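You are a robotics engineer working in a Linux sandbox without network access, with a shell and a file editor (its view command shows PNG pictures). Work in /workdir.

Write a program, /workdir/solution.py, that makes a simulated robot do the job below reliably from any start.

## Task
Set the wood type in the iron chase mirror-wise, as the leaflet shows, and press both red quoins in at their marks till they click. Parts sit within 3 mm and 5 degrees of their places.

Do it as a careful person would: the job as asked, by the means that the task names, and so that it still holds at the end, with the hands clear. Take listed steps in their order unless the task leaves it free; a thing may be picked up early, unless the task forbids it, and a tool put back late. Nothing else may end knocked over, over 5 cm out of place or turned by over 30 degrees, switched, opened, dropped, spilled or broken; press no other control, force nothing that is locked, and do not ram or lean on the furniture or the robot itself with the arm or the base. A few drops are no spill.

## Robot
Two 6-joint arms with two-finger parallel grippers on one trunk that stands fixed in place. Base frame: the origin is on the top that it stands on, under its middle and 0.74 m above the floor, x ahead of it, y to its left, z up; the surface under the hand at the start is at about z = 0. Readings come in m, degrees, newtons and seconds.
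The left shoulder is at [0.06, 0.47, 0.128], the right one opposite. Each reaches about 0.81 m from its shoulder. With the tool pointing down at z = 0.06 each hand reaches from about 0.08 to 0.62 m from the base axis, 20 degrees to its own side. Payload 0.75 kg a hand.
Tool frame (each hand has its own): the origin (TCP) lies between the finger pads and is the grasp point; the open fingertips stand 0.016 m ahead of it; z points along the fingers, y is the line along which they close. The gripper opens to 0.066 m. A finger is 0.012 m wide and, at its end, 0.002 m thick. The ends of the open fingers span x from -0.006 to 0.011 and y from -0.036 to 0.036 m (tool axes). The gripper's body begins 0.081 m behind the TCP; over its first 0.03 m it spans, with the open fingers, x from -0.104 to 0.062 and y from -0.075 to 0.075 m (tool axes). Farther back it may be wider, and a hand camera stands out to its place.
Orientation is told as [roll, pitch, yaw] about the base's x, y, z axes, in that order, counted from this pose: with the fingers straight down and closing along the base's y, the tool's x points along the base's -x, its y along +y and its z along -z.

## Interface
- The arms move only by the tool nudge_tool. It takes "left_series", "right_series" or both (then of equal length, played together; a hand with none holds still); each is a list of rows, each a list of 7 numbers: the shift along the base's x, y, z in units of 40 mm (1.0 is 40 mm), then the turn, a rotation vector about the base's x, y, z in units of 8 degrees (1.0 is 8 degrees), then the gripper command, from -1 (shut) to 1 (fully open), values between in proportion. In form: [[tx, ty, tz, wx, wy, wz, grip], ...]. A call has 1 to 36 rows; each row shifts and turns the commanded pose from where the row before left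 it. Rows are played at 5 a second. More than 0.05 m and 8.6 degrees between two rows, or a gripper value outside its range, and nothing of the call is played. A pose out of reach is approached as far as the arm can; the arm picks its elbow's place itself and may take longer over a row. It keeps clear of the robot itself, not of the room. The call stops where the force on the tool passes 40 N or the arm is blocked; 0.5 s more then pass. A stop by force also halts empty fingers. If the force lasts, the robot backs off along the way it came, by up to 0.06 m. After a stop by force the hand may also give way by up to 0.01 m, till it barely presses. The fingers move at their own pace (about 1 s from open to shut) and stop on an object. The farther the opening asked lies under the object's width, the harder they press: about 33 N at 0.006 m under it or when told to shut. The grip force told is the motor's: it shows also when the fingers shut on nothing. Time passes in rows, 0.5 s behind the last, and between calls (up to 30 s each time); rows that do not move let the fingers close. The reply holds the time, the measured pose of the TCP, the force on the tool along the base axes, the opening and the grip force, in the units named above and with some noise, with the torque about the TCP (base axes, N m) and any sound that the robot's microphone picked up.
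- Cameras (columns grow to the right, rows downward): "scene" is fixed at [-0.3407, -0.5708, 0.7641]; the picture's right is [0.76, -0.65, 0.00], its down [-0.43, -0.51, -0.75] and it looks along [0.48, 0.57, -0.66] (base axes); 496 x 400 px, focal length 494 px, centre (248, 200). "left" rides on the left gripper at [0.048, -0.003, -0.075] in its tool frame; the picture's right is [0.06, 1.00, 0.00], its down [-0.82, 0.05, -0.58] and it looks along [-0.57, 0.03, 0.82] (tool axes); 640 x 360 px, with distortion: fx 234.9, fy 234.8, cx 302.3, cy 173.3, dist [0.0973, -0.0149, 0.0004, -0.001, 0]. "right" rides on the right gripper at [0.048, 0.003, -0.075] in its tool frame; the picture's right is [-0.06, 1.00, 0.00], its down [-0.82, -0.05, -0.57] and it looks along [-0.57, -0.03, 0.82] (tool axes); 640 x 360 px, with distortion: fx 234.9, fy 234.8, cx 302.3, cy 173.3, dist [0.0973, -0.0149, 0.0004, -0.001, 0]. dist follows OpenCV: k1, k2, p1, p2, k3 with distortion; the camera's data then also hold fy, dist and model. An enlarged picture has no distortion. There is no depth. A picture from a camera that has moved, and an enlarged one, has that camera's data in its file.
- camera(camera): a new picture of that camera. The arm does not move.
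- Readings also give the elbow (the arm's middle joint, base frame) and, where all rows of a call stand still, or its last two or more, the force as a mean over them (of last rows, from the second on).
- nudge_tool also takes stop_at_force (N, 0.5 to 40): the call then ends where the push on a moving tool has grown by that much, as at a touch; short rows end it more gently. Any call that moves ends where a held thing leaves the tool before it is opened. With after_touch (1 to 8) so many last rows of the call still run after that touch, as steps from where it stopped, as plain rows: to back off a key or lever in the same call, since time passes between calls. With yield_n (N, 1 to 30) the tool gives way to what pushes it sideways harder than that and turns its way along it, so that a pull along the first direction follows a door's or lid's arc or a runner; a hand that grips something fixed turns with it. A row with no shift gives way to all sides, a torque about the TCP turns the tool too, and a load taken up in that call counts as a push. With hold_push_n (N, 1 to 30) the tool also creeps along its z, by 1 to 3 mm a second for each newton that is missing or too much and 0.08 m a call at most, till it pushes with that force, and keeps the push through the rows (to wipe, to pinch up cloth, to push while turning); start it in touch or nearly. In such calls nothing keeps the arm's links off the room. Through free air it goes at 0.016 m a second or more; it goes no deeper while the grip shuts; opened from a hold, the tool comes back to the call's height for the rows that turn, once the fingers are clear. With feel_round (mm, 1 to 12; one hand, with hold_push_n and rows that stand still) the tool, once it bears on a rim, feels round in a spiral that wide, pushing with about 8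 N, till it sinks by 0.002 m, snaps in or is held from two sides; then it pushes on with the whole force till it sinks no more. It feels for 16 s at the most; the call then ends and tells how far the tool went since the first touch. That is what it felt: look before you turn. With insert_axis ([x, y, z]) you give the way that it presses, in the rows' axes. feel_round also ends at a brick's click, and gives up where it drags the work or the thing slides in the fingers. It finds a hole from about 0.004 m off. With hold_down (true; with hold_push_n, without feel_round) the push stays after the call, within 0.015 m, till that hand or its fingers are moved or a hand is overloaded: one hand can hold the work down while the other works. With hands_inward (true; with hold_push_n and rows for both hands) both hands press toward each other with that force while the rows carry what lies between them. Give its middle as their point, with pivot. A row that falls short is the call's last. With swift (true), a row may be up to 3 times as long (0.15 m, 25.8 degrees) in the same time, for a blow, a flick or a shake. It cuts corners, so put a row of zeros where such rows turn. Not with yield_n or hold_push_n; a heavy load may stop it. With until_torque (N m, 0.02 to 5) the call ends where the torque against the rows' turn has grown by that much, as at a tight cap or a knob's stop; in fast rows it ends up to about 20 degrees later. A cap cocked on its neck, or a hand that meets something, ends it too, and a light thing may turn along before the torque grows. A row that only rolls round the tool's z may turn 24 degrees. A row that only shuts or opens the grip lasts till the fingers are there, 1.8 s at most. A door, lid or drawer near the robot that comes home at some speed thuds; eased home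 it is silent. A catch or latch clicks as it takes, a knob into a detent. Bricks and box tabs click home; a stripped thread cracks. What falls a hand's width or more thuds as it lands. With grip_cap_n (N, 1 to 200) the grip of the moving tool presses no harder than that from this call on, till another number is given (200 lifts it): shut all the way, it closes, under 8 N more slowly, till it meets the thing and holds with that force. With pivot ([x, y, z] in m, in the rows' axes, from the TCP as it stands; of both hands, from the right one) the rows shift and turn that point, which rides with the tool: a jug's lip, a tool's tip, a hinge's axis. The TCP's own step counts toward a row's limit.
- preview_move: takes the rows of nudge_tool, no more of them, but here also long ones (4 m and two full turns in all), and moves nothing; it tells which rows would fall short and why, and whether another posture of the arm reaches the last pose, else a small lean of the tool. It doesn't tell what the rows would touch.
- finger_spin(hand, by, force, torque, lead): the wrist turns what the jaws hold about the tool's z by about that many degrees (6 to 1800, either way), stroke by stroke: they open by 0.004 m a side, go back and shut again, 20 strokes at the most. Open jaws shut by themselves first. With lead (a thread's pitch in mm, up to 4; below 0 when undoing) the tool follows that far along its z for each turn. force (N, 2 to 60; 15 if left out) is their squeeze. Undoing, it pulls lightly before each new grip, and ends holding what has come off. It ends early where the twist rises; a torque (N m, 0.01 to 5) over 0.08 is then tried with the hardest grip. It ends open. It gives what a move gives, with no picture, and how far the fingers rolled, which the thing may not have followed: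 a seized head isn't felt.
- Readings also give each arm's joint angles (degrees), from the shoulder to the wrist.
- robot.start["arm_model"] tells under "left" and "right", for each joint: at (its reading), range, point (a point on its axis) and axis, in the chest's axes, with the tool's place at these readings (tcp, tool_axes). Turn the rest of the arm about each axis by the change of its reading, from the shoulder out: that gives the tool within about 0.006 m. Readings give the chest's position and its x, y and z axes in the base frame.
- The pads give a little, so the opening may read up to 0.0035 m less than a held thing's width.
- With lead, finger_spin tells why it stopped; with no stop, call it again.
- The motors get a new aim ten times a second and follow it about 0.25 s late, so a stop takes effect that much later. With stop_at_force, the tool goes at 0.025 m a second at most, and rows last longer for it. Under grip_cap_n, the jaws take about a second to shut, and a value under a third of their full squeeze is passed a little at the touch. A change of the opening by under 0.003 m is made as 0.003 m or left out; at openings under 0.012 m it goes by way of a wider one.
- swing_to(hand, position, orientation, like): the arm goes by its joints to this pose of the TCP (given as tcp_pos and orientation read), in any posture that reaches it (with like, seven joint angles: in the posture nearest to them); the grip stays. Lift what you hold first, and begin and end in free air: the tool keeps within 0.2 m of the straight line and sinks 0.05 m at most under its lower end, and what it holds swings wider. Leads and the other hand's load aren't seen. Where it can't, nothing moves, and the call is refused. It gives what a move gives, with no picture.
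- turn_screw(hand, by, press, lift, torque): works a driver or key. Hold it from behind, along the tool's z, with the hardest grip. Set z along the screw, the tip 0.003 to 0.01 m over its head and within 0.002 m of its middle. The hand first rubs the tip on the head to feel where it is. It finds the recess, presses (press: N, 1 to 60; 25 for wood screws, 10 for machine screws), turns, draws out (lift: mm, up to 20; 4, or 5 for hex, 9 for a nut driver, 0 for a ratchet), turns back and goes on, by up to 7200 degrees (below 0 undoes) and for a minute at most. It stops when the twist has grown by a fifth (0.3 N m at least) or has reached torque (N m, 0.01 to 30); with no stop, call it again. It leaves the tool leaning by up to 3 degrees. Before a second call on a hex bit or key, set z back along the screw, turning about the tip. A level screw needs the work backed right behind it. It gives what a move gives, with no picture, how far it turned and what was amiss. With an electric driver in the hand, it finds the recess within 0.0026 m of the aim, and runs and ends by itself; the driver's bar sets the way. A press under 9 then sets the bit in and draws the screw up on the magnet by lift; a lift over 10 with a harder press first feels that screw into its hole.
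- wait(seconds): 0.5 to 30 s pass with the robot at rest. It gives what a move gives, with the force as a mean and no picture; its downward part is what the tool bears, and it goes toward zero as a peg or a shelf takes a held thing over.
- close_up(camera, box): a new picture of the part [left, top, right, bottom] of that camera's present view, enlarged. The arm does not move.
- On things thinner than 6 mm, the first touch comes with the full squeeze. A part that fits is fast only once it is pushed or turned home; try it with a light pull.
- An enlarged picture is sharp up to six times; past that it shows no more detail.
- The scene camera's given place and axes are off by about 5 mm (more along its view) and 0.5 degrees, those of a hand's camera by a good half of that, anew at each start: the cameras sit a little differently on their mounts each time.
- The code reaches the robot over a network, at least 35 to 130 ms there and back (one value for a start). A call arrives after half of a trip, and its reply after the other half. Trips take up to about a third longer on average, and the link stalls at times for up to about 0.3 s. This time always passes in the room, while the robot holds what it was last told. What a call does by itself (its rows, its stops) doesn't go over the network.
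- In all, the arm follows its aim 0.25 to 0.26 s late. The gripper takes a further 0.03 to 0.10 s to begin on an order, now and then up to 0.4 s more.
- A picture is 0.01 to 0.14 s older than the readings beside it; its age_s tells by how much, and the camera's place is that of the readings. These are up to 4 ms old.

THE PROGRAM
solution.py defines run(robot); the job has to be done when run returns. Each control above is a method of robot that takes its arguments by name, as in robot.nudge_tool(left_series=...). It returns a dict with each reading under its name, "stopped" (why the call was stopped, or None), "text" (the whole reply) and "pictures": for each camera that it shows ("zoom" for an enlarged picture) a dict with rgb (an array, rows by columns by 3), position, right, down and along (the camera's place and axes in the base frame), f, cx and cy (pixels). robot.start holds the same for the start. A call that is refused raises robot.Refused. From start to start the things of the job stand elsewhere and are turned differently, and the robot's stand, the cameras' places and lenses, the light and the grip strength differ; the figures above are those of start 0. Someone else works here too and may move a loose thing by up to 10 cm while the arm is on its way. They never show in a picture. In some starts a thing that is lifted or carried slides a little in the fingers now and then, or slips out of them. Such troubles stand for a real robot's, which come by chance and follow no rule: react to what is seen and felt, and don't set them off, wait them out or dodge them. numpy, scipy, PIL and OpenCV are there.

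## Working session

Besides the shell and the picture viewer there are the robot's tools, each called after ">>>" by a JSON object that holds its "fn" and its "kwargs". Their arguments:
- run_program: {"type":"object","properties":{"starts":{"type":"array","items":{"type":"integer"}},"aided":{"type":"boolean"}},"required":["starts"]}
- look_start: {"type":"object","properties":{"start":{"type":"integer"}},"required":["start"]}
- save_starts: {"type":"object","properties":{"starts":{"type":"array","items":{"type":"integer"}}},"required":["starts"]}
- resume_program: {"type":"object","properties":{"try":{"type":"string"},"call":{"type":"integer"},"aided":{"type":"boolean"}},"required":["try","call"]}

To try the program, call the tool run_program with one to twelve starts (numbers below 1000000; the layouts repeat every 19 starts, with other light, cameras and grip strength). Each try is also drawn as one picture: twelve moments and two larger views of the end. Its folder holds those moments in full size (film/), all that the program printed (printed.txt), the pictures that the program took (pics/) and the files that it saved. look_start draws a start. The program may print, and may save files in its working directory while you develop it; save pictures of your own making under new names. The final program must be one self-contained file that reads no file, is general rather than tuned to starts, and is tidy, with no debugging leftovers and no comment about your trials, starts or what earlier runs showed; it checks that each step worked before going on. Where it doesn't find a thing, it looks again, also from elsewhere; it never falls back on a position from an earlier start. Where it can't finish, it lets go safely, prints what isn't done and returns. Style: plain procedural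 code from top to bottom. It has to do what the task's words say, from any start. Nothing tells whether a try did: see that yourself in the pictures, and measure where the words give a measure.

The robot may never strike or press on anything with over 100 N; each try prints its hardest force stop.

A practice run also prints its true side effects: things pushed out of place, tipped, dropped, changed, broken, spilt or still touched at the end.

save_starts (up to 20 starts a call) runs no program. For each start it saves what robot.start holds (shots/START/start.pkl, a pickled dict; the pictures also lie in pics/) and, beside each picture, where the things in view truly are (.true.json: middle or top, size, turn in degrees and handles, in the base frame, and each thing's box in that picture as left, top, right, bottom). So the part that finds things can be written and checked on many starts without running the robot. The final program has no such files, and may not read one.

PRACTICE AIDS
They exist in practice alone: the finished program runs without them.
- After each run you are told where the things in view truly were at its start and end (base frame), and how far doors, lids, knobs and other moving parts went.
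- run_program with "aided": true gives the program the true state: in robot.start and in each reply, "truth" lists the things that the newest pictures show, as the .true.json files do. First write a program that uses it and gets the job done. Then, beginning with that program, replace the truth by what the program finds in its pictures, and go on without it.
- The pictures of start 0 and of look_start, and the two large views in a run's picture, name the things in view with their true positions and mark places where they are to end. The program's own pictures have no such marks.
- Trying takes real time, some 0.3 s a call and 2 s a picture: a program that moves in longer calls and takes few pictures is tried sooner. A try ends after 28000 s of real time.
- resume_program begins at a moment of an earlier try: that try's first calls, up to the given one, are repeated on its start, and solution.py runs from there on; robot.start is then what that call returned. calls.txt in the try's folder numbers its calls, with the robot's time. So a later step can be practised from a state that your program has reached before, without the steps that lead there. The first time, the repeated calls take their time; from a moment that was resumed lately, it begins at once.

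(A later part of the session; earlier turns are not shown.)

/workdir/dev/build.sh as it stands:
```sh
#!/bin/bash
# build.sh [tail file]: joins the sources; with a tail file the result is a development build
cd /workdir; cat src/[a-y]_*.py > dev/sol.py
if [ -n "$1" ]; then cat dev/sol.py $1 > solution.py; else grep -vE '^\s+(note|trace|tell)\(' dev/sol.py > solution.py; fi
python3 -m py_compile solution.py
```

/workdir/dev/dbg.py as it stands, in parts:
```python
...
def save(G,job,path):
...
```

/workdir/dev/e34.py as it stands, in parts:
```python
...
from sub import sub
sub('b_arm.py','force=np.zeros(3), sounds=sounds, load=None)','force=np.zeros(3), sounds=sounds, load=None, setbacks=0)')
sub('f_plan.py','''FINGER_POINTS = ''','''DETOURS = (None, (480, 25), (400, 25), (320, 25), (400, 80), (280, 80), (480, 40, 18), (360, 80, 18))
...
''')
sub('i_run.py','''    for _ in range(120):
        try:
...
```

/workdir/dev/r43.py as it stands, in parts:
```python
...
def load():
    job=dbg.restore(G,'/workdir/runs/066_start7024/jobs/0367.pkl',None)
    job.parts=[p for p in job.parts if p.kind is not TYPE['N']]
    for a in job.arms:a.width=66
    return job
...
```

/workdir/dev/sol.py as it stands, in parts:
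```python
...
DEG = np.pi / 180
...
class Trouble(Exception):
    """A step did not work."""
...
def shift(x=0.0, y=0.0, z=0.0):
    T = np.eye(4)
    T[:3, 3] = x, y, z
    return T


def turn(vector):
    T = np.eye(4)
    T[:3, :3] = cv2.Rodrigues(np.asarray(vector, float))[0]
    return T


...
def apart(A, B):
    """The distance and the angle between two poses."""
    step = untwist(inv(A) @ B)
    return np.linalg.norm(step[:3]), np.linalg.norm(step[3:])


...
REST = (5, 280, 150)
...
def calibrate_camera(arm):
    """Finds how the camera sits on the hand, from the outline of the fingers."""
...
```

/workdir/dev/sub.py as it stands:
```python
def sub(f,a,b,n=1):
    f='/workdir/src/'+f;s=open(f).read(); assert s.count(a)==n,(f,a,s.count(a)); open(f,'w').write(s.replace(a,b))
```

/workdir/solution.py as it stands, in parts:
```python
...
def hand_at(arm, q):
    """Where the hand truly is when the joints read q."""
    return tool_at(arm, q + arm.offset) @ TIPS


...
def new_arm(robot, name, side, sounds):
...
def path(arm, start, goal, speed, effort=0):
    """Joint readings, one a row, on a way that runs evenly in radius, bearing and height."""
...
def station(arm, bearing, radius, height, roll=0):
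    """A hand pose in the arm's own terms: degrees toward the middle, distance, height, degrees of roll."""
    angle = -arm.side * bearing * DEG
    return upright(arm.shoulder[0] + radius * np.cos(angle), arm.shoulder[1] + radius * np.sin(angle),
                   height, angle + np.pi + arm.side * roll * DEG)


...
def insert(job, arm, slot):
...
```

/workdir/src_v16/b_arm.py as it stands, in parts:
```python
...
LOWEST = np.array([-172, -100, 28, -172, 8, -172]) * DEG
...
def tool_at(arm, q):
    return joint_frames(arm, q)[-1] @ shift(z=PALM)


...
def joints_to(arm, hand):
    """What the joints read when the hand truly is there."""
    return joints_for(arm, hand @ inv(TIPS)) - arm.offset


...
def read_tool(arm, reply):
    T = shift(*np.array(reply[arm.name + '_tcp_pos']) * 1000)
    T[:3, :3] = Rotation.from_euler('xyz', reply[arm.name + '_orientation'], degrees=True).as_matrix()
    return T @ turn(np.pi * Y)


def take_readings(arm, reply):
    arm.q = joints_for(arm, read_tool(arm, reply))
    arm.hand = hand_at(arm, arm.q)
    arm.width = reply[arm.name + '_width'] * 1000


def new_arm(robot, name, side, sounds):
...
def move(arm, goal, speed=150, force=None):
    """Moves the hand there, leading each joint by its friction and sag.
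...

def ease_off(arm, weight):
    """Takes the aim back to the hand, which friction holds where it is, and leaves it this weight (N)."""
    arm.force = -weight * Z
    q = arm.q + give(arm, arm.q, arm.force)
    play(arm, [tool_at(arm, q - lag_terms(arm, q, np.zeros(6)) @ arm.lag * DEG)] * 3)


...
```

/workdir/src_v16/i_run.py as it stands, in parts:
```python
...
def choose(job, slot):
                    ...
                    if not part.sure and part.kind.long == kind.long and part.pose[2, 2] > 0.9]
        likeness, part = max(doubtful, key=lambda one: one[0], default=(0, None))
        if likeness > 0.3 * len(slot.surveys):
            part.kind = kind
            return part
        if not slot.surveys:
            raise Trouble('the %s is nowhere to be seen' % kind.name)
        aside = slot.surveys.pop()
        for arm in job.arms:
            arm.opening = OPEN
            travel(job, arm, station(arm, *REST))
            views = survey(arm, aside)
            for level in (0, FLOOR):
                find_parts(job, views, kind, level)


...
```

>>> {"fn": "run_program", "kwargs": {"starts": [7044,7045,7046,7047,7048,7049,7050,7051,7052,7053,7054,7060]}}

```text
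start 7044: the program ran to its end; ended at 1350 s after 702 calls; force stops 0; side effects: none; picture: runs/068_start7044/film.png
truly, at the start (base frame, m): letter o block middle [0.042, 0.316, 0.012], turned 98.0 degrees; letter t block middle [0.257, -0.184, 0.012], turned -66.0 degrees; letter s block middle [0.386, 0.161, 0.012], turned 174.0 degrees; wide spacer middle [0.4, 0.399, 0.008], turned -10.0 degrees; ampersand block middle [0.136, -0.127, 0.012], turned 66.0 degrees; thin reglet middle [0.183, 0.335, 0.008], turned -131.0 degrees; letter p block middle [0.538, 0.256, 0.012], turned 152.0 degrees; letter r block middle [0.213, -0.274, 0.012], turned -143.0 degrees; letter i block middle [0.447, 0.21, 0.012], turned 61.0 degrees; letter n block middle [0.469, 0.033, 0.012], turned -4.0 degrees; letter s block middle [0.477, -0.378, 0.012], turned 81.0 degrees; thick reglet middle [0.384, -0.202, 0.008], turned -140.0 degrees; wedge quoin middle [0.388, 0.038, 0.008], turned -64.0 degrees; wedge quoin middle [0.427, -0.034, 0.008], turned -36.0 degrees; leaflet middle [0.617, -0.06, 0.133], turned -85.0 degrees; letter k block middle [0.308, -0.384, 0.012], turned -87.0 degrees
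truly, at the end (base frame, m): letter p block middle [0.325, -0.072, 0.024], turned -90.0 degrees; letter o block middle [0.325, -0.042, 0.024], turned -90.0 degrees; letter t block middle [0.325, -0.014, 0.024], turned -90.0 degrees; letter s block middle [0.325, 0.011, 0.024], turned -90.0 degrees; wide spacer middle [0.325, 0.037, 0.02], turned 90.0 degrees; ampersand block middle [0.325, 0.068, 0.024], turned -90.0 degrees; thin reglet middle [0.3, 0.0, 0.02], turned -90.0 degrees; letter p block middle [0.274, -0.072, 0.024], turned -90.0 degrees; letter r block middle [0.274, -0.043, 0.024], turned -90.0 degrees; letter i block middle [0.274, -0.021, 0.024], turned 90.0 degrees; letter n block middle [0.274, 0.002, 0.024], turned -90.0 degrees; letter t block middle [0.274, 0.031, 0.024], turned -90.0 degrees; letter s block middle [0.274, 0.057, 0.024], turned -90.0 degrees; narrow spacer middle [0.274, 0.078, 0.02], turned 90.0 degrees; thick reglet middle [0.247, 0.0, 0.02], turned -90.0 degrees; wedge quoin middle [0.232, -0.045, 0.023], turned 90.0 degrees
The forme is set, and both quoins have clicked home.

start 7045: the program ran to its end; ended at 1380 s after 740 calls; force stops 0; side effects: none; picture: runs/068_start7045/film.png
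truly, at the start (base frame, m): letter p block middle [0.071, -0.18, 0.012], turned 129.0 degrees; letter o block middle [0.351, 0.273, 0.012], turned 78.0 degrees; letter t block middle [0.381, -0.367, 0.012], turned 39.0 degrees; letter s block middle [0.057, 0.093, 0.012], turned -63.0 degrees; wide spacer middle [0.003, -0.107, 0.008], turned -127.0 degrees; ampersand block middle [0.293, -0.364, 0.012], turned 18.0 degrees; thin reglet middle [0.221, 0.157, 0.008], turned -1.0 degrees; letter p block middle [0.23, 0.279, 0.012], turned -24.0 degrees; letter r block middle [0.136, -0.355, 0.012], turned -78.0 degrees; letter i block middle [0.167, 0.091, 0.012], turned -21.0 degrees; letter n block middle [0.418, -0.506, 0.012], turned -56.0 degrees; letter t block middle [0.125, 0.249, 0.012], turned -114.0 degrees; letter s block middle [0.362, -0.304, 0.012], turned -78.0 degrees; narrow spacer middle [0.198, 0.21, 0.008], turned -57.0 degrees; thick reglet middle [0.37, -0.433, 0.008], turned 3.0 degrees; wedge quoin middle [0.404, -0.067, 0.008], turned -47.0 degrees
truly, at the end (base frame, m): letter p block middle [0.275, -0.222, 0.024], turned -90.0 degrees; letter o block middle [0.275, -0.192, 0.024], turned 90.0 degrees; letter t block middle [0.275, -0.164, 0.024], turned -90.0 degrees; letter s block middle [0.224, -0.093, 0.024], turned -90.0 degrees; wide spacer middle [0.275, -0.112, 0.02], turned 90.0 degrees; ampersand block middle [0.275, -0.081, 0.024], turned -90.0 degrees; thin reglet middle [0.25, -0.15, 0.02], turned -90.0 degrees; letter p block middle [0.224, -0.222, 0.024], turned -90.0 degrees; letter r block middle [0.224, -0.193, 0.024], turned -90.0 degrees; letter i block middle [0.224, -0.171, 0.024], turned 90.0 degrees;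 letter n block middle [0.224, -0.148, 0.024], turned -90.0 degrees; letter t block middle [0.224, -0.119, 0.024], turned -90.0 degrees; letter s block middle [0.275, -0.138, 0.024], turned -90.0 degrees; narrow spacer middle [0.224, -0.072, 0.02], turned -90.0 degrees; thick reglet middle [0.197, -0.15, 0.02], turned 90.0 degrees; wedge quoin middle [0.182, -0.105, 0.023], turned 90.0 degrees
The forme is set, and both quoins have clicked home.

start 7046: the program ran to its end; ended at 1497 s after 794 calls; force stops 0; side effects: none; picture: runs/068_start7046/film.png
truly, at the start (base frame, m): letter p block middle [0.13, -0.197, 0.012], turned 88.0 degrees; letter o block middle [0.122, 0.1, 0.012], turned -49.0 degrees; letter t block middle [0.115, -0.305, 0.012], turned -69.0 degrees; letter s block middle [0.098, 0.327, 0.012], turned 110.0 degrees; wide spacer middle [0.447, 0.375, 0.008], turned 76.0 degrees; ampersand block middle [0.117, 0.196, 0.012], turned 128.0 degrees; thin reglet middle [0.292, 0.524, 0.008], turned 142.0 degrees; letter p block middle [0.455, 0.303, 0.012], turned 20.0 degrees; letter r block middle [0.409, -0.06, 0.012], turned -22.0 degrees; letter i block middle [0.318, -0.045, 0.012], turned -8.0 degrees; letter n block middle [0.117, -0.091, 0.012], turned 133.0 degrees; letter t block middle [0.334, 0.377, 0.012], turned 86.0 degrees; letter s block middle [0.216, -0.092, 0.012], turned -120.0 degrees; narrow spacer middle [0.298, 0.292, 0.008], turned -112.0 degrees; thick reglet middle [0.314, -0.167, 0.008], turned 70.0 degrees; wedge quoin middle [0.422, 0.229, 0.008], turned -176.0 degrees
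truly, at the end (base frame, m): letter p block middle [0.325, 0.028, 0.024], turned -90.0 degrees; letter o block middle [0.325, 0.058, 0.024], turned 90.0 degrees; letter t block middle [0.274, 0.131, 0.024], turned -90.0 degrees; letter s block middle [0.325, 0.111, 0.024], turned -90.0 degrees; wide spacer middle [0.325, 0.137, 0.02], turned -90.0 degrees; ampersand block middle [0.325, 0.168, 0.024], turned -90.0 degrees; thin reglet middle [0.3, 0.1, 0.02], turned -90.0 degrees; letter p block middle [0.274, 0.028, 0.024], turned -90.0 degrees; letter r block middle [0.274, 0.057, 0.024], turned -90.0 degrees; letter i block middle [0.274, 0.079, 0.024], turned 90.0 degrees; letter n block middle [0.274, 0.102, 0.024], turned -90.0 degrees; letter t block middle [0.325, 0.086, 0.024], turned -90.0 degrees; letter s block middle [0.274, 0.157, 0.024], turned -90.0 degrees; narrow spacer middle [0.274, 0.178, 0.02], turned 90.0 degrees; thick reglet middle [0.247, 0.1, 0.02], turned 90.0 degrees; wedge quoin middle [0.232, 0.145, 0.023], turned 90.0 degrees
The forme is set, and both quoins have clicked home.

start 7047: the program ran to its end; ended at 1255 s after 656 calls; force stops 0; side effects: none; picture: runs/068_start7047/film.png
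truly, at the start (base frame, m): letter p block middle [0.362, -0.17, 0.012], turned 151.0 degrees; letter o block middle [0.29, 0.303, 0.012], turned -13.0 degrees; letter t block middle [0.069, 0.125, 0.012], turned 49.0 degrees; letter s block middle [0.414, 0.401, 0.012], turned 37.0 degrees; wide spacer middle [0.311, 0.219, 0.008], turned 139.0 degrees; ampersand block middle [0.429, -0.205, 0.012], turned 170.0 degrees; thin reglet middle [0.172, 0.23, 0.008], turned 7.0 degrees; letter p block middle [0.193, 0.448, 0.012], turned -27.0 degrees; letter r block middle [0.274, -0.209, 0.012], turned 33.0 degrees; letter i block middle [0.122, 0.017, 0.012], turned -172.0 degrees; letter n block middle [0.292, -0.135, 0.012], turned -123.0 degrees; letter t block middle [0.186, 0.348, 0.012], turned -167.0 degrees; letter s block middle [0.08, -0.05, 0.012], turned -120.0 degrees; narrow spacer middle [0.043, 0.243, 0.008], turned -97.0 degrees; thick reglet middle [0.435, -0.033, 0.008], turned -93.0 degrees; wedge quoin middle [0.388, 0.072, 0.011], turned -105.0 degrees
truly, at the end (base frame, m): letter p block middle [0.275, -0.022, 0.024], turned -90.0 degrees; letter o block middle [0.275, 0.007, 0.024], turned -90.0 degrees; letter t block middle [0.275, 0.035, 0.024], turned -90.0 degrees; letter s block middle [0.224, 0.107, 0.024], turned -90.0 degrees; wide spacer middle [0.275, 0.087, 0.02], turned 90.0 degrees; ampersand block middle [0.275, 0.118, 0.024], turned -90.0 degrees; thin reglet middle [0.25, 0.05, 0.02], turned -90.0 degrees; letter p block middle [0.224, -0.022, 0.024], turned -90.0 degrees; letter r block middle [0.224, 0.007, 0.024], turned -90.0 degrees; letter i block middle [0.224, 0.029, 0.024], turned -90.0 degrees; letter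 n block middle [0.224, 0.052, 0.024], turned -90.0 degrees; letter t block middle [0.224, 0.081, 0.024], turned -90.0 degrees; letter s block middle [0.275, 0.061, 0.024], turned -90.0 degrees; narrow spacer middle [0.224, 0.128, 0.02], turned -90.0 degrees; thick reglet middle [0.197, 0.05, 0.02], turned -90.0 degrees; wedge quoin middle [0.182, 0.095, 0.023], turned 90.0 degrees
The forme is set, and both quoins have clicked home.

start 7048: the program ran to its end; ended at 1352 s after 709 calls; force stops 0; side effects: none; picture: runs/068_start7048/film.png
truly, at the start (base frame, m): letter p block middle [0.46, -0.183, 0.012], turned 90.0 degrees; letter o block middle [0.209, 0.149, 0.012], turned 21.0 degrees; letter t block middle [0.18, -0.2, 0.012], turned -58.0 degrees; letter s block middle [0.344, 0.21, 0.012], turned 120.0 degrees; wide spacer middle [0.335, 0.352, 0.008], turned 84.0 degrees; ampersand block middle [0.249, -0.208, 0.012], turned -13.0 degrees; thin reglet middle [0.103, 0.03, 0.008], turned 70.0 degrees; letter p block middle [0.061, 0.338, 0.012], turned -102.0 degrees; letter r block middle [0.21, -0.311, 0.012], turned -113.0 degrees; letter i block middle [0.407, 0.013, 0.012], turned 24.0 degrees; letter n block middle [0.422, -0.333, 0.012], turned -103.0 degrees; letter t block middle [0.266, 0.298, 0.012], turned 133.0 degrees; letter s block middle [0.08, -0.093, 0.012], turned -104.0 degrees; narrow spacer middle [0.221, 0.207, 0.008], turned 62.0 degrees; thick reglet middle [0.379, -0.207, 0.008], turned 79.0 degrees; wedge quoin middle [0.435, 0.138, 0.008], turned -106.0 degrees
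truly, at the end (base frame, m): letter p block middle [0.325, -0.072, 0.024], turned -90.0 degrees; letter o block middle [0.325, -0.042, 0.024], turned 90.0 degrees; letter t block middle [0.325, -0.014, 0.024], turned -90.0 degrees; letter s block middle [0.325, 0.012, 0.024], turned -90.0 degrees; wide spacer middle [0.325, 0.038, 0.02], turned 90.0 degrees; ampersand block middle [0.325, 0.068, 0.024], turned -90.0 degrees; thin reglet middle [0.3, 0.0, 0.02], turned 90.0 degrees; letter p block middle [0.274, -0.072, 0.024], turned -90.0 degrees; letter r block middle [0.274, -0.044, 0.024], turned -90.0 degrees; letter i block middle [0.274, -0.022, 0.024], turned -90.0 degrees; letter n block middle [0.274, 0.002, 0.024], turned -90.0 degrees; letter t block middle [0.274, 0.031, 0.024], turned -90.0 degrees; letter s block middle [0.274, 0.057, 0.024], turned -90.0 degrees; narrow spacer middle [0.274, 0.078, 0.02], turned -90.0 degrees; thick reglet middle [0.247, 0.0, 0.02], turned 90.0 degrees; wedge quoin middle [0.232, -0.045, 0.023], turned 90.0 degrees
The forme is set, and both quoins have clicked home.

start 7049: the program ran to its end; ended at 1331 s after 681 calls; force stops 0; side effects: none; picture: runs/068_start7049/film.png
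truly, at the start (base frame, m): letter p block middle [0.109, -0.023, 0.012], turned 157.0 degrees; letter o block middle [0.318, 0.181, 0.012], turned 28.0 degrees; letter t block middle [0.366, -0.162, 0.012], turned 69.0 degrees; letter s block middle [0.446, 0.377, 0.012], turned -167.0 degrees; wide spacer middle [0.424, 0.047, 0.008], turned -162.0 degrees; ampersand block middle [0.289, -0.214, 0.012], turned 163.0 degrees; thin reglet middle [0.266, 0.317, 0.008], turned 141.0 degrees; letter p block middle [0.014, 0.31, 0.012], turned 65.0 degrees; letter r block middle [0.504, -0.312, 0.012], turned 177.0 degrees; letter i block middle [0.159, 0.295, 0.012], turned -111.0 degrees; letter n block middle [0.158, -0.152, 0.012], turned -13.0 degrees; letter t block middle [0.097, 0.174, 0.012], turned 144.0 degrees; letter s block middle [0.326, -0.283, 0.012], turned 133.0 degrees; narrow spacer middle [0.147, 0.074, 0.008], turned 179.0 degrees; thick reglet middle [0.056, -0.241, 0.008], turned -98.0 degrees; wedge quoin middle [0.386, 0.152, 0.008], turned -175.0 degrees
truly, at the end (base frame, m): letter p block middle [0.325, -0.072, 0.024], turned -90.0 degrees; letter o block middle [0.325, -0.042, 0.024], turned -90.0 degrees; letter t block middle [0.325, -0.014, 0.024], turned -90.0 degrees; letter s block middle [0.274, 0.057, 0.024], turned -90.0 degrees; wide spacer middle [0.325, 0.037, 0.02], turned -90.0 degrees; ampersand block middle [0.325, 0.068, 0.024], turned -90.0 degrees; thin reglet middle [0.3, 0.0, 0.02], turned 90.0 degrees; letter p block middle [0.274, -0.072, 0.024], turned -90.0 degrees; letter r block middle [0.274, -0.043, 0.024], turned -90.0 degrees; letter i block middle [0.274, -0.021, 0.024], turned 90.0 degrees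; letter n block middle [0.274, 0.002, 0.024], turned -90.0 degrees; letter t block middle [0.274, 0.031, 0.024], turned -90.0 degrees; letter s block middle [0.325, 0.011, 0.024], turned -90.0 degrees; narrow spacer middle [0.274, 0.078, 0.02], turned 90.0 degrees; thick reglet middle [0.247, 0.0, 0.02], turned -90.0 degrees; wedge quoin middle [0.232, 0.045, 0.023], turned 90.0 degrees
The forme is set, and both quoins have clicked home.

start 7050: the program ran to its end; ended at 1343 s after 681 calls; force stops 0; side effects: none; picture: runs/068_start7050/film.png
truly, at the start (base frame, m): letter p block middle [0.139, -0.233, 0.012], turned -25.0 degrees; letter o block middle [0.191, 0.216, 0.012], turned 89.0 degrees; letter t block middle [0.452, -0.183, 0.012], turned 75.0 degrees; letter s block middle [0.035, 0.294, 0.012], turned -61.0 degrees; wide spacer middle [0.335, 0.281, 0.008], turned 119.0 degrees; ampersand block middle [0.174, -0.119, 0.012], turned 169.0 degrees; thin reglet middle [0.403, 0.249, 0.008], turned 90.0 degrees; letter p block middle [0.305, 0.199, 0.012], turned -90.0 degrees; letter r block middle [0.148, 0.0, 0.012], turned 123.0 degrees; letter i block middle [0.273, 0.293, 0.012], turned -33.0 degrees; letter n block middle [0.454, -0.032, 0.012], turned 158.0 degrees; letter t block middle [0.048, 0.106, 0.012], turned 30.0 degrees; letter s block middle [0.21, -0.272, 0.012], turned 113.0 degrees; narrow spacer middle [0.082, 0.216, 0.008], turned -137.0 degrees; thick reglet middle [0.416, -0.308, 0.008], turned 169.0 degrees; wedge quoin middle [0.43, 0.098, 0.008], turned -100.0 degrees
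truly, at the end (base frame, m): letter p block middle [0.325, -0.072, 0.024], turned -90.0 degrees; letter o block middle [0.325, -0.042, 0.024], turned 90.0 degrees; letter t block middle [0.325, -0.014, 0.024], turned -90.0 degrees; letter s block middle [0.274, 0.057, 0.024], turned -90.0 degrees; wide spacer middle [0.325, 0.038, 0.02], turned 90.0 degrees; ampersand block middle [0.325, 0.068, 0.024], turned -90.0 degrees; thin reglet middle [0.3, 0.0, 0.02], turned -90.0 degrees; letter p block middle [0.274, -0.072, 0.024], turned -90.0 degrees; letter r block middle [0.274, -0.043, 0.024], turned -90.0 degrees; letter i block middle [0.274, -0.021, 0.024], turned -90.0 degrees; letter n block middle [0.274, 0.002, 0.024], turned -90.0 degrees; letter t block middle [0.274, 0.031, 0.024], turned -90.0 degrees; letter s block middle [0.325, 0.011, 0.024], turned -90.0 degrees; narrow spacer middle [0.274, 0.078, 0.02], turned 90.0 degrees; thick reglet middle [0.247, 0.0, 0.02], turned -90.0 degrees; wedge quoin middle [0.232, 0.045, 0.023], turned 90.0 degrees
The forme is set, and both quoins have clicked home.

start 7051: the program ran to its end; ended at 1346 s after 711 calls; force stops 0; side effects: none; picture: runs/068_start7051/film.png
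truly, at the start (base frame, m): letter p block middle [0.448, -0.219, 0.012], turned 69.0 degrees; letter o block middle [0.323, 0.286, 0.012], turned 79.0 degrees; letter t block middle [0.093, -0.188, 0.012], turned -149.0 degrees; letter s block middle [0.176, 0.159, 0.012], turned -116.0 degrees; wide spacer middle [0.449, 0.076, 0.008], turned 168.0 degrees; ampersand block middle [0.479, -0.012, 0.012], turned -33.0 degrees; thin reglet middle [0.365, 0.193, 0.008], turned 39.0 degrees; letter p block middle [0.135, 0.297, 0.012], turned -143.0 degrees; letter i block middle [0.239, 0.252, 0.012], turned 145.0 degrees; letter n block middle [0.123, -0.01, 0.012], turned -165.0 degrees; letter t block middle [0.478, 0.175, 0.012], turned -30.0 degrees; letter s block middle [0.317, -0.298, 0.012], turned 150.0 degrees; narrow spacer middle [0.128, 0.097, 0.008], turned 71.0 degrees; thick reglet middle [0.378, -0.316, 0.008], turned -98.0 degrees; wedge quoin middle [0.413, -0.042, 0.008], turned 129.0 degrees; wedge quoin middle [0.462, -0.137, 0.008], turned 159.0 degrees
truly, at the end (base frame, m): letter p block middle [0.325, -0.072, 0.024], turned -90.0 degrees; letter o block middle [0.325, -0.042, 0.024], turned 90.0 degrees; letter t block middle [0.274, 0.031, 0.024], turned -90.0 degrees; letter s block middle [0.325, 0.011, 0.024], turned -90.0 degrees; wide spacer middle [0.325, 0.037, 0.02], turned -90.0 degrees; ampersand block middle [0.325, 0.068, 0.024], turned -90.0 degrees; thin reglet middle [0.3, 0.0, 0.02], turned 90.0 degrees; letter p block middle [0.274, -0.072, 0.024], turned -90.0 degrees; letter r block middle [0.274, -0.044, 0.024], turned -90.0 degrees; letter i block middle [0.274, -0.022, 0.024], turned 90.0 degrees; letter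 n block middle [0.274, 0.002, 0.024], turned -90.0 degrees; letter t block middle [0.325, -0.014, 0.024], turned -90.0 degrees; letter s block middle [0.274, 0.057, 0.024], turned -90.0 degrees; narrow spacer middle [0.274, 0.078, 0.02], turned 90.0 degrees; thick reglet middle [0.247, 0.0, 0.02], turned -90.0 degrees; wedge quoin middle [0.232, 0.045, 0.023], turned 90.0 degrees
The forme is set, and both quoins have clicked home.

start 7052: the program ran to its end; ended at 16 s after 11 calls; force stops 0; side effects: none; picture: runs/068_start7052/film.png
truly, at the start (base frame, m): letter p block middle [0.402, 0.0, 0.012], turned -167.0 degrees; letter o block middle [0.256, -0.187, 0.012], turned 82.0 degrees; letter t block middle [0.029, -0.251, 0.012], turned 1.0 degrees; letter s block middle [0.258, 0.451, 0.012], turned -44.0 degrees; wide spacer middle [0.34, 0.256, 0.008], turned 25.0 degrees; ampersand block middle [0.467, -0.056, 0.012], turned 140.0 degrees; thin reglet middle [0.169, 0.196, 0.008], turned -144.0 degrees; letter p block middle [0.043, 0.31, 0.012], turned -30.0 degrees; letter r block middle [0.526, -0.254, 0.012], turned -118.0 degrees; letter i block middle [0.132, -0.018, 0.012], turned 99.0 degrees; letter n block middle [0.046, -0.161, 0.012], turned -178.0 degrees; letter t block middle [0.345, 0.19, 0.012], turned 0.0 degrees; letter s block middle [0.299, -0.292, 0.012], turned 43.0 degrees; narrow spacer middle [0.397, 0.294, 0.008], turned -141.0 degrees; thick reglet middle [0.383, -0.261, 0.008], turned 84.0 degrees; wedge quoin middle [0.438, 0.173, 0.008], turned 149.0 degrees
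truly, at the end (base frame, m): letter p block middle [0.402, 0.0, 0.012], turned -167.0 degrees; letter o block middle [0.256, -0.187, 0.012], turned 82.0 degrees; letter t block middle [0.029, -0.251, 0.012], turned 1.0 degrees; letter s block middle [0.258, 0.451, 0.012], turned -44.0 degrees; wide spacer middle [0.34, 0.256, 0.008], turned 25.0 degrees; ampersand block middle [0.467, -0.056, 0.012], turned 140.0 degrees; thin reglet middle [0.169, 0.196, 0.008], turned -144.0 degrees; letter p block middle [0.043, 0.31, 0.012], turned -30.0 degrees; letter r block middle [0.526, -0.254, 0.012], turned -118.0 degrees; letter i block middle [0.132, -0.018, 0.012], turned 99.0 degrees; letter n block middle [0.046, -0.161, 0.012], turned -178.0 degrees; letter t block middle [0.345, 0.19, 0.012], turned 0.0 degrees; letter s block middle [0.299, -0.292, 0.012], turned 43.0 degrees; narrow spacer middle [0.397, 0.294, 0.008], turned -141.0 degrees; thick reglet middle [0.383, -0.261, 0.008], turned 84.0 degrees; wedge quoin middle [0.438, 0.173, 0.008], turned 149.0 degrees
Not done, no part is set: the right arm was stopped: out of reach.

start 7053: the program ran to its end; ended at 1360 s after 719 calls; force stops 0; side effects: none; picture: runs/068_start7053/film.png
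truly, at the start (base frame, m): letter p block middle [0.118, -0.015, 0.012], turned -54.0 degrees; letter o block middle [0.428, 0.399, 0.012], turned 123.0 degrees; letter t block middle [0.465, -0.147, 0.012], turned 57.0 degrees; letter s block middle [0.065, 0.125, 0.012], turned 108.0 degrees; wide spacer middle [0.46, 0.136, 0.008], turned -43.0 degrees; ampersand block middle [0.238, -0.27, 0.012], turned -114.0 degrees; thin reglet middle [0.281, 0.341, 0.008], turned 180.0 degrees; letter p block middle [0.26, 0.246, 0.012], turned 31.0 degrees; letter r block middle [0.464, -0.281, 0.012], turned -45.0 degrees; letter i block middle [0.392, 0.229, 0.012], turned 163.0 degrees; letter n block middle [0.27, -0.183, 0.012], turned -63.0 degrees; letter t block middle [0.315, 0.392, 0.012], turned -26.0 degrees; letter s block middle [0.161, -0.091, 0.012], turned 13.0 degrees; narrow spacer middle [0.135, 0.081, 0.008], turned -140.0 degrees; thick reglet middle [0.36, -0.261, 0.008], turned -83.0 degrees; wedge quoin middle [0.411, 0.053, 0.008], turned -64.0 degrees
truly, at the end (base frame, m): letter p block middle [0.325, -0.072, 0.024], turned -90.0 degrees; letter o block middle [0.325, -0.043, 0.024], turned 90.0 degrees; letter t block middle [0.325, -0.015, 0.024], turned -90.0 degrees; letter s block middle [0.274, 0.057, 0.024], turned -90.0 degrees; wide spacer middle [0.325, 0.037, 0.02], turned -90.0 degrees; ampersand block middle [0.325, 0.068, 0.024], turned -90.0 degrees; thin reglet middle [0.3, 0.0, 0.02], turned -90.0 degrees; letter p block middle [0.274, -0.072, 0.024], turned -90.0 degrees; letter r block middle [0.274, -0.043, 0.024], turned -90.0 degrees; letter i block middle [0.274, -0.021, 0.024], turned 90.0 degrees; letter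 n block middle [0.274, 0.002, 0.024], turned -90.0 degrees; letter t block middle [0.274, 0.031, 0.024], turned -90.0 degrees; letter s block middle [0.325, 0.011, 0.024], turned -90.0 degrees; narrow spacer middle [0.274, 0.078, 0.02], turned -90.0 degrees; thick reglet middle [0.247, 0.0, 0.02], turned -90.0 degrees; wedge quoin middle [0.232, 0.045, 0.023], turned 90.0 degrees
The forme is set, and both quoins have clicked home.

start 7054: the program ran to its end; ended at 1375 s after 717 calls; force stops 0; side effects: none; picture: runs/068_start7054/film.png
truly, at the start (base frame, m): letter p block middle [0.223, -0.188, 0.012], turned 102.0 degrees; letter o block middle [0.253, 0.351, 0.012], turned 111.0 degrees; letter t block middle [0.369, -0.101, 0.012], turned -67.0 degrees; letter s block middle [0.061, 0.271, 0.012], turned 98.0 degrees; wide spacer middle [0.232, 0.272, 0.008], turned 72.0 degrees; ampersand block middle [0.418, 0.11, 0.012], turned -18.0 degrees; thin reglet middle [0.38, 0.316, 0.008], turned -93.0 degrees; letter p block middle [0.244, 0.536, 0.012], turned 77.0 degrees; letter r block middle [0.124, -0.024, 0.012], turned -13.0 degrees; letter i block middle [0.456, 0.244, 0.012], turned -125.0 degrees; letter n block middle [0.449, -0.059, 0.012], turned 56.0 degrees; letter t block middle [0.148, 0.115, 0.012], turned -70.0 degrees; letter s block middle [0.133, -0.175, 0.012], turned -33.0 degrees; narrow spacer middle [0.334, 0.381, 0.008], turned 20.0 degrees; thick reglet middle [0.458, -0.222, 0.008], turned 44.0 degrees; wedge quoin middle [0.455, 0.175, 0.008], turned -154.0 degrees
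truly, at the end (base frame, m): letter p block middle [0.325, -0.022, 0.024], turned -90.0 degrees; letter o block middle [0.325, 0.007, 0.024], turned -90.0 degrees; letter t block middle [0.325, 0.035, 0.024], turned -90.0 degrees; letter s block middle [0.274, 0.107, 0.024], turned -90.0 degrees; wide spacer middle [0.325, 0.087, 0.02], turned -90.0 degrees; ampersand block middle [0.325, 0.118, 0.024], turned -90.0 degrees; thin reglet middle [0.3, 0.05, 0.02], turned -90.0 degrees; letter p block middle [0.274, -0.022, 0.024], turned -90.0 degrees; letter r block middle [0.274, 0.007, 0.024], turned -90.0 degrees; letter i block middle [0.274, 0.029, 0.024], turned 90.0 degrees; letter n block middle [0.274, 0.052, 0.024], turned -90.0 degrees; letter t block middle [0.274, 0.081, 0.024], turned -90.0 degrees; letter s block middle [0.325, 0.061, 0.024], turned -90.0 degrees; narrow spacer middle [0.274, 0.128, 0.02], turned -90.0 degrees; thick reglet middle [0.247, 0.05, 0.02], turned 90.0 degrees; wedge quoin middle [0.232, 0.005, 0.023], turned 90.0 degrees
The forme is set, and both quoins have clicked home.

start 7060: the program ran to its end; ended at 1447 s after 843 calls; force stops 0; side effects: none; picture: runs/068_start7060/film.png
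truly, at the start (base frame, m): letter p block middle [0.079, -0.274, 0.012], turned -81.0 degrees; letter o block middle [0.361, 0.14, 0.012], turned 6.0 degrees; letter t block middle [0.313, -0.296, 0.012], turned -27.0 degrees; letter s block middle [0.434, 0.073, 0.012], turned 49.0 degrees; wide spacer middle [0.079, -0.031, 0.008], turned -152.0 degrees; ampersand block middle [0.374, -0.386, 0.012], turned 105.0 degrees; thin reglet middle [0.156, 0.276, 0.008], turned -42.0 degrees; letter p block middle [0.23, 0.073, 0.012], turned -52.0 degrees; letter r block middle [0.151, -0.192, 0.012], turned 7.0 degrees; letter i block middle [0.081, -0.112, 0.012], turned 155.0 degrees; letter n block middle [0.441, -0.366, 0.012], turned -7.0 degrees; letter t block middle [0.255, 0.156, 0.012], turned 115.0 degrees; letter s block middle [0.384, -0.281, 0.012], turned -153.0 degrees; narrow spacer middle [0.082, 0.053, 0.008], turned -31.0 degrees; thick reglet middle [0.555, -0.39, 0.008], turned -71.0 degrees; wedge quoin middle [0.44, -0.119, 0.008], turned 131.0 degrees
truly, at the end (base frame, m): letter p block middle [0.274, -0.172, 0.024], turned -90.0 degrees; letter o block middle [0.325, -0.142, 0.024], turned -90.0 degrees; letter t block middle [0.325, -0.114, 0.024], turned -90.0 degrees; letter s block middle [0.325, -0.088, 0.024], turned -90.0 degrees; wide spacer middle [0.325, -0.062, 0.02], turned 90.0 degrees; ampersand block middle [0.325, -0.032, 0.024], turned -90.0 degrees; thin reglet middle [0.3, -0.1, 0.02], turned -90.0 degrees; letter p block middle [0.325, -0.172, 0.024], turned -90.0 degrees; letter r block middle [0.274, -0.143, 0.024], turned -90.0 degrees; letter i block middle [0.274, -0.121, 0.024], turned -90.0 degrees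; letter n block middle [0.274, -0.098, 0.024], turned -90.0 degrees; letter t block middle [0.274, -0.069, 0.024], turned -90.0 degrees; letter s block middle [0.274, -0.043, 0.024], turned -90.0 degrees; narrow spacer middle [0.274, -0.022, 0.02], turned -90.0 degrees; thick reglet middle [0.247, -0.1, 0.02], turned 90.0 degrees; wedge quoin middle [0.232, -0.055, 0.023], turned 90.0 degrees
The forme is set, and both quoins have clicked home.
```

```bash
cd /workdir; cat runs/068_start7052/calls.txt | tr '\n' ';'; echo; ls runs/068_start7052/pics/*.png | xargs -n1 basename | tr '\n' ' '; echo; sed -n '/^def calibrate_camera/,/^def find_chase/p;/^def station/,/^def survey/p' solution.py | head -70; grep -n "^REST" solution.py
```

```text
1 3.4 s nudge_tool;2 3.4 s camera;3 8.8 s nudge_tool;4 10.3 s nudge_tool;5 10.4 s camera;6 11.5 s nudge_tool;7 12.3 s nudge_tool;8 13.8 s nudge_tool;9 13.9 s camera;10 15.2 s nudge_tool;11 16.0 s nudge_tool;
000_left.png 000_right.png 000_scene.png 002_left.png 006_left.png 011_left.png 
def station(arm, bearing, radius, height, roll=0):
    """A hand pose in the arm's own terms: degrees toward the middle, distance, height, degrees of roll."""
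    angle = -arm.side * bearing * DEG
    return upright(arm.shoulder[0] + radius * np.cos(angle), arm.shoulder[1] + radius * np.sin(angle),
                   height, angle + np.pi + arm.side * roll * DEG)


def calibrate_camera(arm):
def calibrate_camera(arm):
    """Finds how the camera sits on the hand, from the outline of the fingers."""
    """Finds how the camera sits on the hand, from the outline of the fingers."""
    for bearing in (5, 25, 45):
    for bearing in (5, 25, 45):
        move(arm, station(arm, bearing, 280, 150))
        move(arm, station(arm, bearing, 280, 150))
        view = look(arm)
        view = look(arm)
        view.covered[:] = False
        view.covered[:] = False
        edges = [((start + Y * arm.width / 2) * (1, side, 1), (end + Y * arm.width / 2) * (1, side, 1), Z, X)
        edges = [((start + Y * arm.width / 2) * (1, side, 1), (end + Y * arm.width / 2) * (1, side, 1), Z, X)
                 for side in (1, -1) for start, end in FINGER_EDGES]
                 for side in (1, -1) for start, end in FINGER_EDGES]
        fingers = new_model([], marks_on(edges, 0.7))
        fingers = new_model([], marks_on(edges, 0.7))
        found = search(view, fingers, view.hand, carried(arm.mount, sigmas(2.5, 2.5, 3, 0.6, 0.6, 0.6)))
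        found = search(view, fingers, view.hand, carried(arm.mount, sigmas(2.5, 2.5, 3, 0.6, 0.6, 0.6)))
        if found.share > 0.8:
        if found.share > 0.8:
            arm.mount = inv(found.pose) @ view.camera
            arm.mount = inv(found.pose) @ view.camera
            return
            return
    raise Trouble('the %s camera does not show its fingers' % arm.name)
    raise Trouble('the %s camera does not show its fingers' % arm.name)




def spot_chase(view):
def spot_chase(view):
    """The likeliest pose of the chase in a wide view: a dark frame on a lighter table."""
    """The likeliest pose of the chase in a wide view: a dark frame on a lighter table."""
    box, step = (120, 480, -330, 330), 4
    box, step = (120, 480, -330, 330), 4
    image, seen = from_above(view, box, FLOOR + WALL, step)
    image, seen = from_above(view, box, FLOOR + WALL, step)
    if seen.sum() < 2000:
    if seen.sum() < 2000:
        return 0, None
        return 0, None
    dark = np.clip(1.4 - 2 * image.mean(2) / np.percentile(image[seen], 65), -0.5, 0.7) * seen
    dark = np.clip(1.4 - 2 * image.mean(2) / np.percentile(image[seen], 65), -0.5, 0.7) * seen
    x, y = np.meshgrid(*[np.arange(-42, 43) * step] * 2)
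    x, y = np.meshgrid(*[np.arange(-42, 43) * step] * 2)
    best = (0, None)
    best = (0, None)
    for yaw in np.arange(-28, 29, 4) * DEG:
    for yaw in np.arange(-28, 29, 4) * DEG:
        along, aside = x * np.cos(yaw) + y * np.sin(yaw), y * np.cos(yaw) - x * np.sin(yaw)
        along, aside = x * np.cos(yaw) + y * np.sin(yaw), y * np.cos(yaw) - x * np.sin(yaw)
        outside = np.maximum(abs(along) - DEPTH, abs(aside) - BREADTH)
        outside = np.maximum(abs(along) - DEPTH, abs(aside) - BREADTH)
        frame = (abs(outside - 8) < 8) * 1.0 - (abs(outside - 44) < 8) * 0.7
        frame = (abs(outside - 8) < 8) * 1.0 - (abs(outside - 44) < 8) * 0.7
        scores = cv2.filter2D(dark, -1, frame, borderType=cv2.BORDER_CONSTANT)
        scores = cv2.filter2D(dark, -1, frame, borderType=cv2.BORDER_CONSTANT)
        row, column = np.unravel_index(scores.argmax(), scores.shape)
        row, column = np.unravel_index(scores.argmax(), scores.shape)
        if scores.max() > best[0]:
615:REST = (5, 280, 150)
```

>>> {"fn": "save_starts", "kwargs": {"starts": [7052]}}

```text
shots/7052: start.pkl, pics/000_scene.true.json, pics/000_right.true.json, pics/000_left.true.json
```

```bash
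cd /workdir; python3 - <<'E'
import pickle,glob,sys,numpy as np
sys.path.insert(0,'dev')
import solution as S
from types import SimpleNamespace as R
rows=[]
for f in glob.glob('shots/*/start.pkl'):
    s=pickle.load(open(f,'rb'))
    rows.append((f.split('/')[1],s['left_joint angles'],s['right_joint angles'],s['right_tcp_pos'],s['right_orientation']))
for r in rows:
    if r[0]=='7052': print(r)
A=np.array([r[2] for r in rows if r[0]!='7052']);print(len(A),A.min(0),A.max(0))
s=pickle.load(open('shots/7052/start.pkl','rb'))
print(s['right_elbow'],s['chest position'])
arm=S.new_arm(R(start=s),'right',-1,[])
print(np.round(arm.q/S.DEG,1))
for q in S.path(arm,arm.hand,S.station(arm,5,280,150),150): print(np.round(q/S.DEG,1),S.hand_at(arm,q)[:3,3].round())
E
python3 - <<'E'
from PIL import Image
import glob
fs=sorted(glob.glob('/workdir/runs/068_start7052/film/*.png'));print(len(fs))
ims=[Image.open(fs[k]).convert('RGB').resize((372,300)) for k in (0,len(fs)//2,-1)]
o=Image.new('RGB',(372*3,300))
for k,i in enumerate(ims):o.paste(i,(372*k,0))
o.save('/workdir/view/b.png')
E
```

```text
('7052', [49.0, -0.7, 0.0, 73.2, -0.1, 108.0, 49.0], [56.6, 51.0, 0.0, 10.7, 0.1, 119.1, 56.5], [0.353, -0.0262, 0.2133], [-0.6, 0.4, 0.1])
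119 [ 0.1 -6.9  0.  11.7 -0.2 85.4 -0.2] [ 64.4  50.5   0.   99.1   0.2 118.7  64.3]
[0.2091, -0.244, 0.271] [0.0, -0.0001, 0.1279]
[ 56.6  49.1  14.5   0.  117.2  56.5]
[ 53.1  37.   37.9   0.  105.8  52.7] [366. -58. 194.]
[ 49.7  31.   48.9   0.  100.7  48.9] [379. -90. 191.]
[46.2 26.3 57.4  0.  96.9 45.1] [ 390. -122.  188.]
[42.8 22.1 64.6  0.  93.8 41.4] [ 398. -154.  184.]
[39.3 18.4 70.9  0.  91.2 37.6] [ 404. -185.  181.]
[35.9 14.9 76.7  0.  88.8 33.8] [ 407. -217.  178.]
[32.4 11.5 82.1  0.  86.8 30. ] [ 408. -247.  175.]
[29.   8.3 87.1  0.  84.9 26.3] [ 406. -276.  172.]
[25.5  5.2 91.8  0.  83.3 22.5] [ 402. -305.  169.]
[22.1  2.2 96.2  0.  81.9 18.7] [ 396. -332.  166.]
[ 18.7  -0.9 100.5   0.   80.6  15. ] [ 388. -358.  163.]
[ 15.3  -3.8 104.6   0.   79.4  11.2] [ 378. -383.  159.]
[ 11.8  -6.8 108.5   0.   78.5   7.5] [ 367. -405.  156.]
[  8.4  -9.8 112.2   0.   77.6   3.7] [ 353. -426.  153.]
[  5.  -12.8 115.9  -0.   77.    0. ] [ 339. -446.  150.]
12
```

View /workdir/view/b.png

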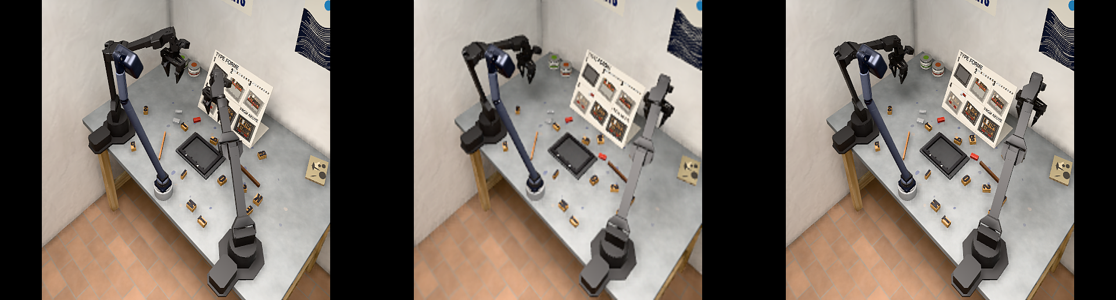

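```bash
cd /workdir; python3 - <<'E'
import pickle,glob,sys
L=[]
for f in glob.glob('shots/*/start.pkl'):
    s=pickle.load(open(f,'rb'))
    for a in ('left','right'): L.append((s[a+'_joint angles'][3],a,f.split('/')[1]))
print(sorted(L)[:14])
sys.path.insert(0,'dev')
from sub import sub
sub('b_arm.py', """    arm.width = reply[arm.name + '_width'] * 1000
""", """    arm.width = reply[arm.name + '_width'] * 1000
    arm.elbow = reply[arm.name + '_joint angles'][3] * DEG
""")
sub('b_arm.py', """def ease_off(arm, weight):""", '''def bend_elbow(arm):
    """Draws a stretched arm in by its joints: led by its tool alone, a straight elbow may not bend."""
    if arm.elbow > LOWEST[2]:
        return
    q = joints_to(arm, shift(*(arm.shoulder - arm.hand[:3, 3]) * (0.2, 0.2, 0)) @ arm.hand)
    tool = tool_at(arm, q)
    angles = Rotation.from_matrix((tool @ turn(np.pi * Y))[:3, :3]).as_euler('xyz', degrees=True)
    try:
        reply = arm.robot.swing_to(hand=arm.name, position=(tool[:3, 3] / 1000).tolist(), orientation=angles.tolist(),
                                   like=np.insert(q / DEG, 2, 0).tolist())
    except arm.robot.Refused as refusal:
        raise Trouble('a swing of the %s arm was refused: %s' % (arm.name, refusal))
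    take_readings(arm, reply)
    arm.aim = read_tool(arm, reply)
    if arm.elbow < LOWEST[2]:
        raise Trouble('the %s elbow does not bend' % arm.name)


def ease_off(arm, weight):''')
sub('i_run.py', """    for arm in job.arms:
        calibrate_camera(arm)
""", """    for arm in job.arms:
        bend_elbow(arm)
        calibrate_camera(arm)
""")
E
cat > dev/t19.py <<'E'


import sys; sys.path.insert(0,'/workdir/dev')
import hooks
def note(*a): pass
trace=tell=note
def run(robot):
    for name,side in (('left',1),('right',-1)):
        arm=new_arm(robot,name,side,[]);e0=arm.elbow/DEG
        if arm.elbow>LOWEST[2]:
            move(arm,station(arm,*REST));continue
        try:
            bend_elbow(arm);e1=arm.elbow/DEG;p=arm.hand[:3,3].round()
            calibrate_camera(arm)
            d1=apart(arm.hand,station(arm,*REST))[0]
            move(arm,station(arm,25,350,150))
            print(name,'elbow %.1f -> %.1f'%(e0,e1),p,'miss %.1f then %.1f'%(d1,apart(arm.hand,station(arm,25,350,150))[0]))
        except Trouble as t: print(name,e0,'Trouble',t)
E
dev/build.sh dev/t19.py
```

```text
[(10.7, 'right', '7052'), (11.7, 'right', '4063'), (14.0, 'right', '5'), (14.8, 'right', '1'), (17.8, 'left', '4039'), (18.4, 'right', '4028'), (20.0, 'right', '4010'), (22.0, 'right', '4089'), (22.2, 'right', '4014'), (24.5, 'right', '4051'), (24.8, 'right', '4033'), (25.8, 'left', '4043'), (26.9, 'right', '4026'), (29.6, 'right', '4086')]
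```

>>> {"fn": "run_program", "kwargs": {"starts": [7052]}}

```text
start 7052: the program ran to its end; ended at 5 s after 2 calls; force stops 0; side effects: none; picture: runs/070_start7052/film.png
truly, at the start (base frame, m): letter p block middle [0.402, 0.0, 0.012], turned -167.0 degrees; letter o block middle [0.256, -0.187, 0.012], turned 82.0 degrees; letter t block middle [0.029, -0.251, 0.012], turned 1.0 degrees; letter s block middle [0.258, 0.451, 0.012], turned -44.0 degrees; wide spacer middle [0.34, 0.256, 0.008], turned 25.0 degrees; ampersand block middle [0.467, -0.056, 0.012], turned 140.0 degrees; thin reglet middle [0.169, 0.196, 0.008], turned -144.0 degrees; letter p block middle [0.043, 0.31, 0.012], turned -30.0 degrees; letter r block middle [0.526, -0.254, 0.012], turned -118.0 degrees; letter i block middle [0.132, -0.018, 0.012], turned 99.0 degrees; letter n block middle [0.046, -0.161, 0.012], turned -178.0 degrees; letter t block middle [0.345, 0.19, 0.012], turned 0.0 degrees; letter s block middle [0.299, -0.292, 0.012], turned 43.0 degrees; narrow spacer middle [0.397, 0.294, 0.008], turned -141.0 degrees; thick reglet middle [0.383, -0.261, 0.008], turned 84.0 degrees; wedge quoin middle [0.438, 0.173, 0.008], turned 149.0 degrees
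truly, at the end (base frame, m): letter p block middle [0.402, 0.0, 0.012], turned -167.0 degrees; letter o block middle [0.256, -0.187, 0.012], turned 82.0 degrees; letter t block middle [0.029, -0.251, 0.012], turned 1.0 degrees; letter s block middle [0.258, 0.451, 0.012], turned -44.0 degrees; wide spacer middle [0.34, 0.256, 0.008], turned 25.0 degrees; ampersand block middle [0.467, -0.056, 0.012], turned 140.0 degrees; thin reglet middle [0.169, 0.196, 0.008], turned -144.0 degrees; letter p block middle [0.043, 0.31, 0.012], turned -30.0 degrees; letter r block middle [0.526, -0.254, 0.012], turned -118.0 degrees; letter i block middle [0.132, -0.018, 0.012], turned 99.0 degrees; letter n block middle [0.046, -0.161, 0.012], turned -178.0 degrees; letter t block middle [0.345, 0.19, 0.012], turned 0.0 degrees; letter s block middle [0.299, -0.292, 0.012], turned 43.0 degrees; narrow spacer middle [0.397, 0.294, 0.008], turned -141.0 degrees; thick reglet middle [0.383, -0.261, 0.008], turned 84.0 degrees; wedge quoin middle [0.438, 0.173, 0.008], turned 149.0 degrees
right 10.7 Trouble the right elbow does not bend
```

```bash
cd /workdir; cat > dev/t20.py <<'E'


import sys; sys.path.insert(0,'/workdir/dev')
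import hooks
def run(robot):
    print([(j['at'],j['range']) for j in robot.start['arm_model']['right']['joints']] if 'joints' in robot.start['arm_model']['right'] else str(robot.start['arm_model']['right'])[:700])
    arm=new_arm(robot,'right',-1,[])
    def show(r): print(r['stopped'],'|',r['text'].split('\n')[0][:260],r['right_joint angles'],r['right_tcp_pos'])
    for k in (0.2,0.35):
        q = joints_to(arm, shift(*(arm.shoulder - arm.hand[:3, 3]) * (k, k, 0)) @ arm.hand)
        tool = tool_at(arm, q)
        angles = Rotation.from_matrix((tool @ turn(np.pi * Y))[:3, :3]).as_euler('xyz', degrees=True)
        print('ask',(q/DEG).round(),tool[:3,3].round(),angles.round(1))
        try: show(robot.swing_to(hand=arm.name, position=(tool[:3, 3] / 1000).tolist(), orientation=angles.tolist(),like=np.insert(q / DEG, 2, 0).tolist()))
        except robot.Refused as r: print('refused',r)
E
dev/build.sh dev/t20.py
```

```text
(no output)
```

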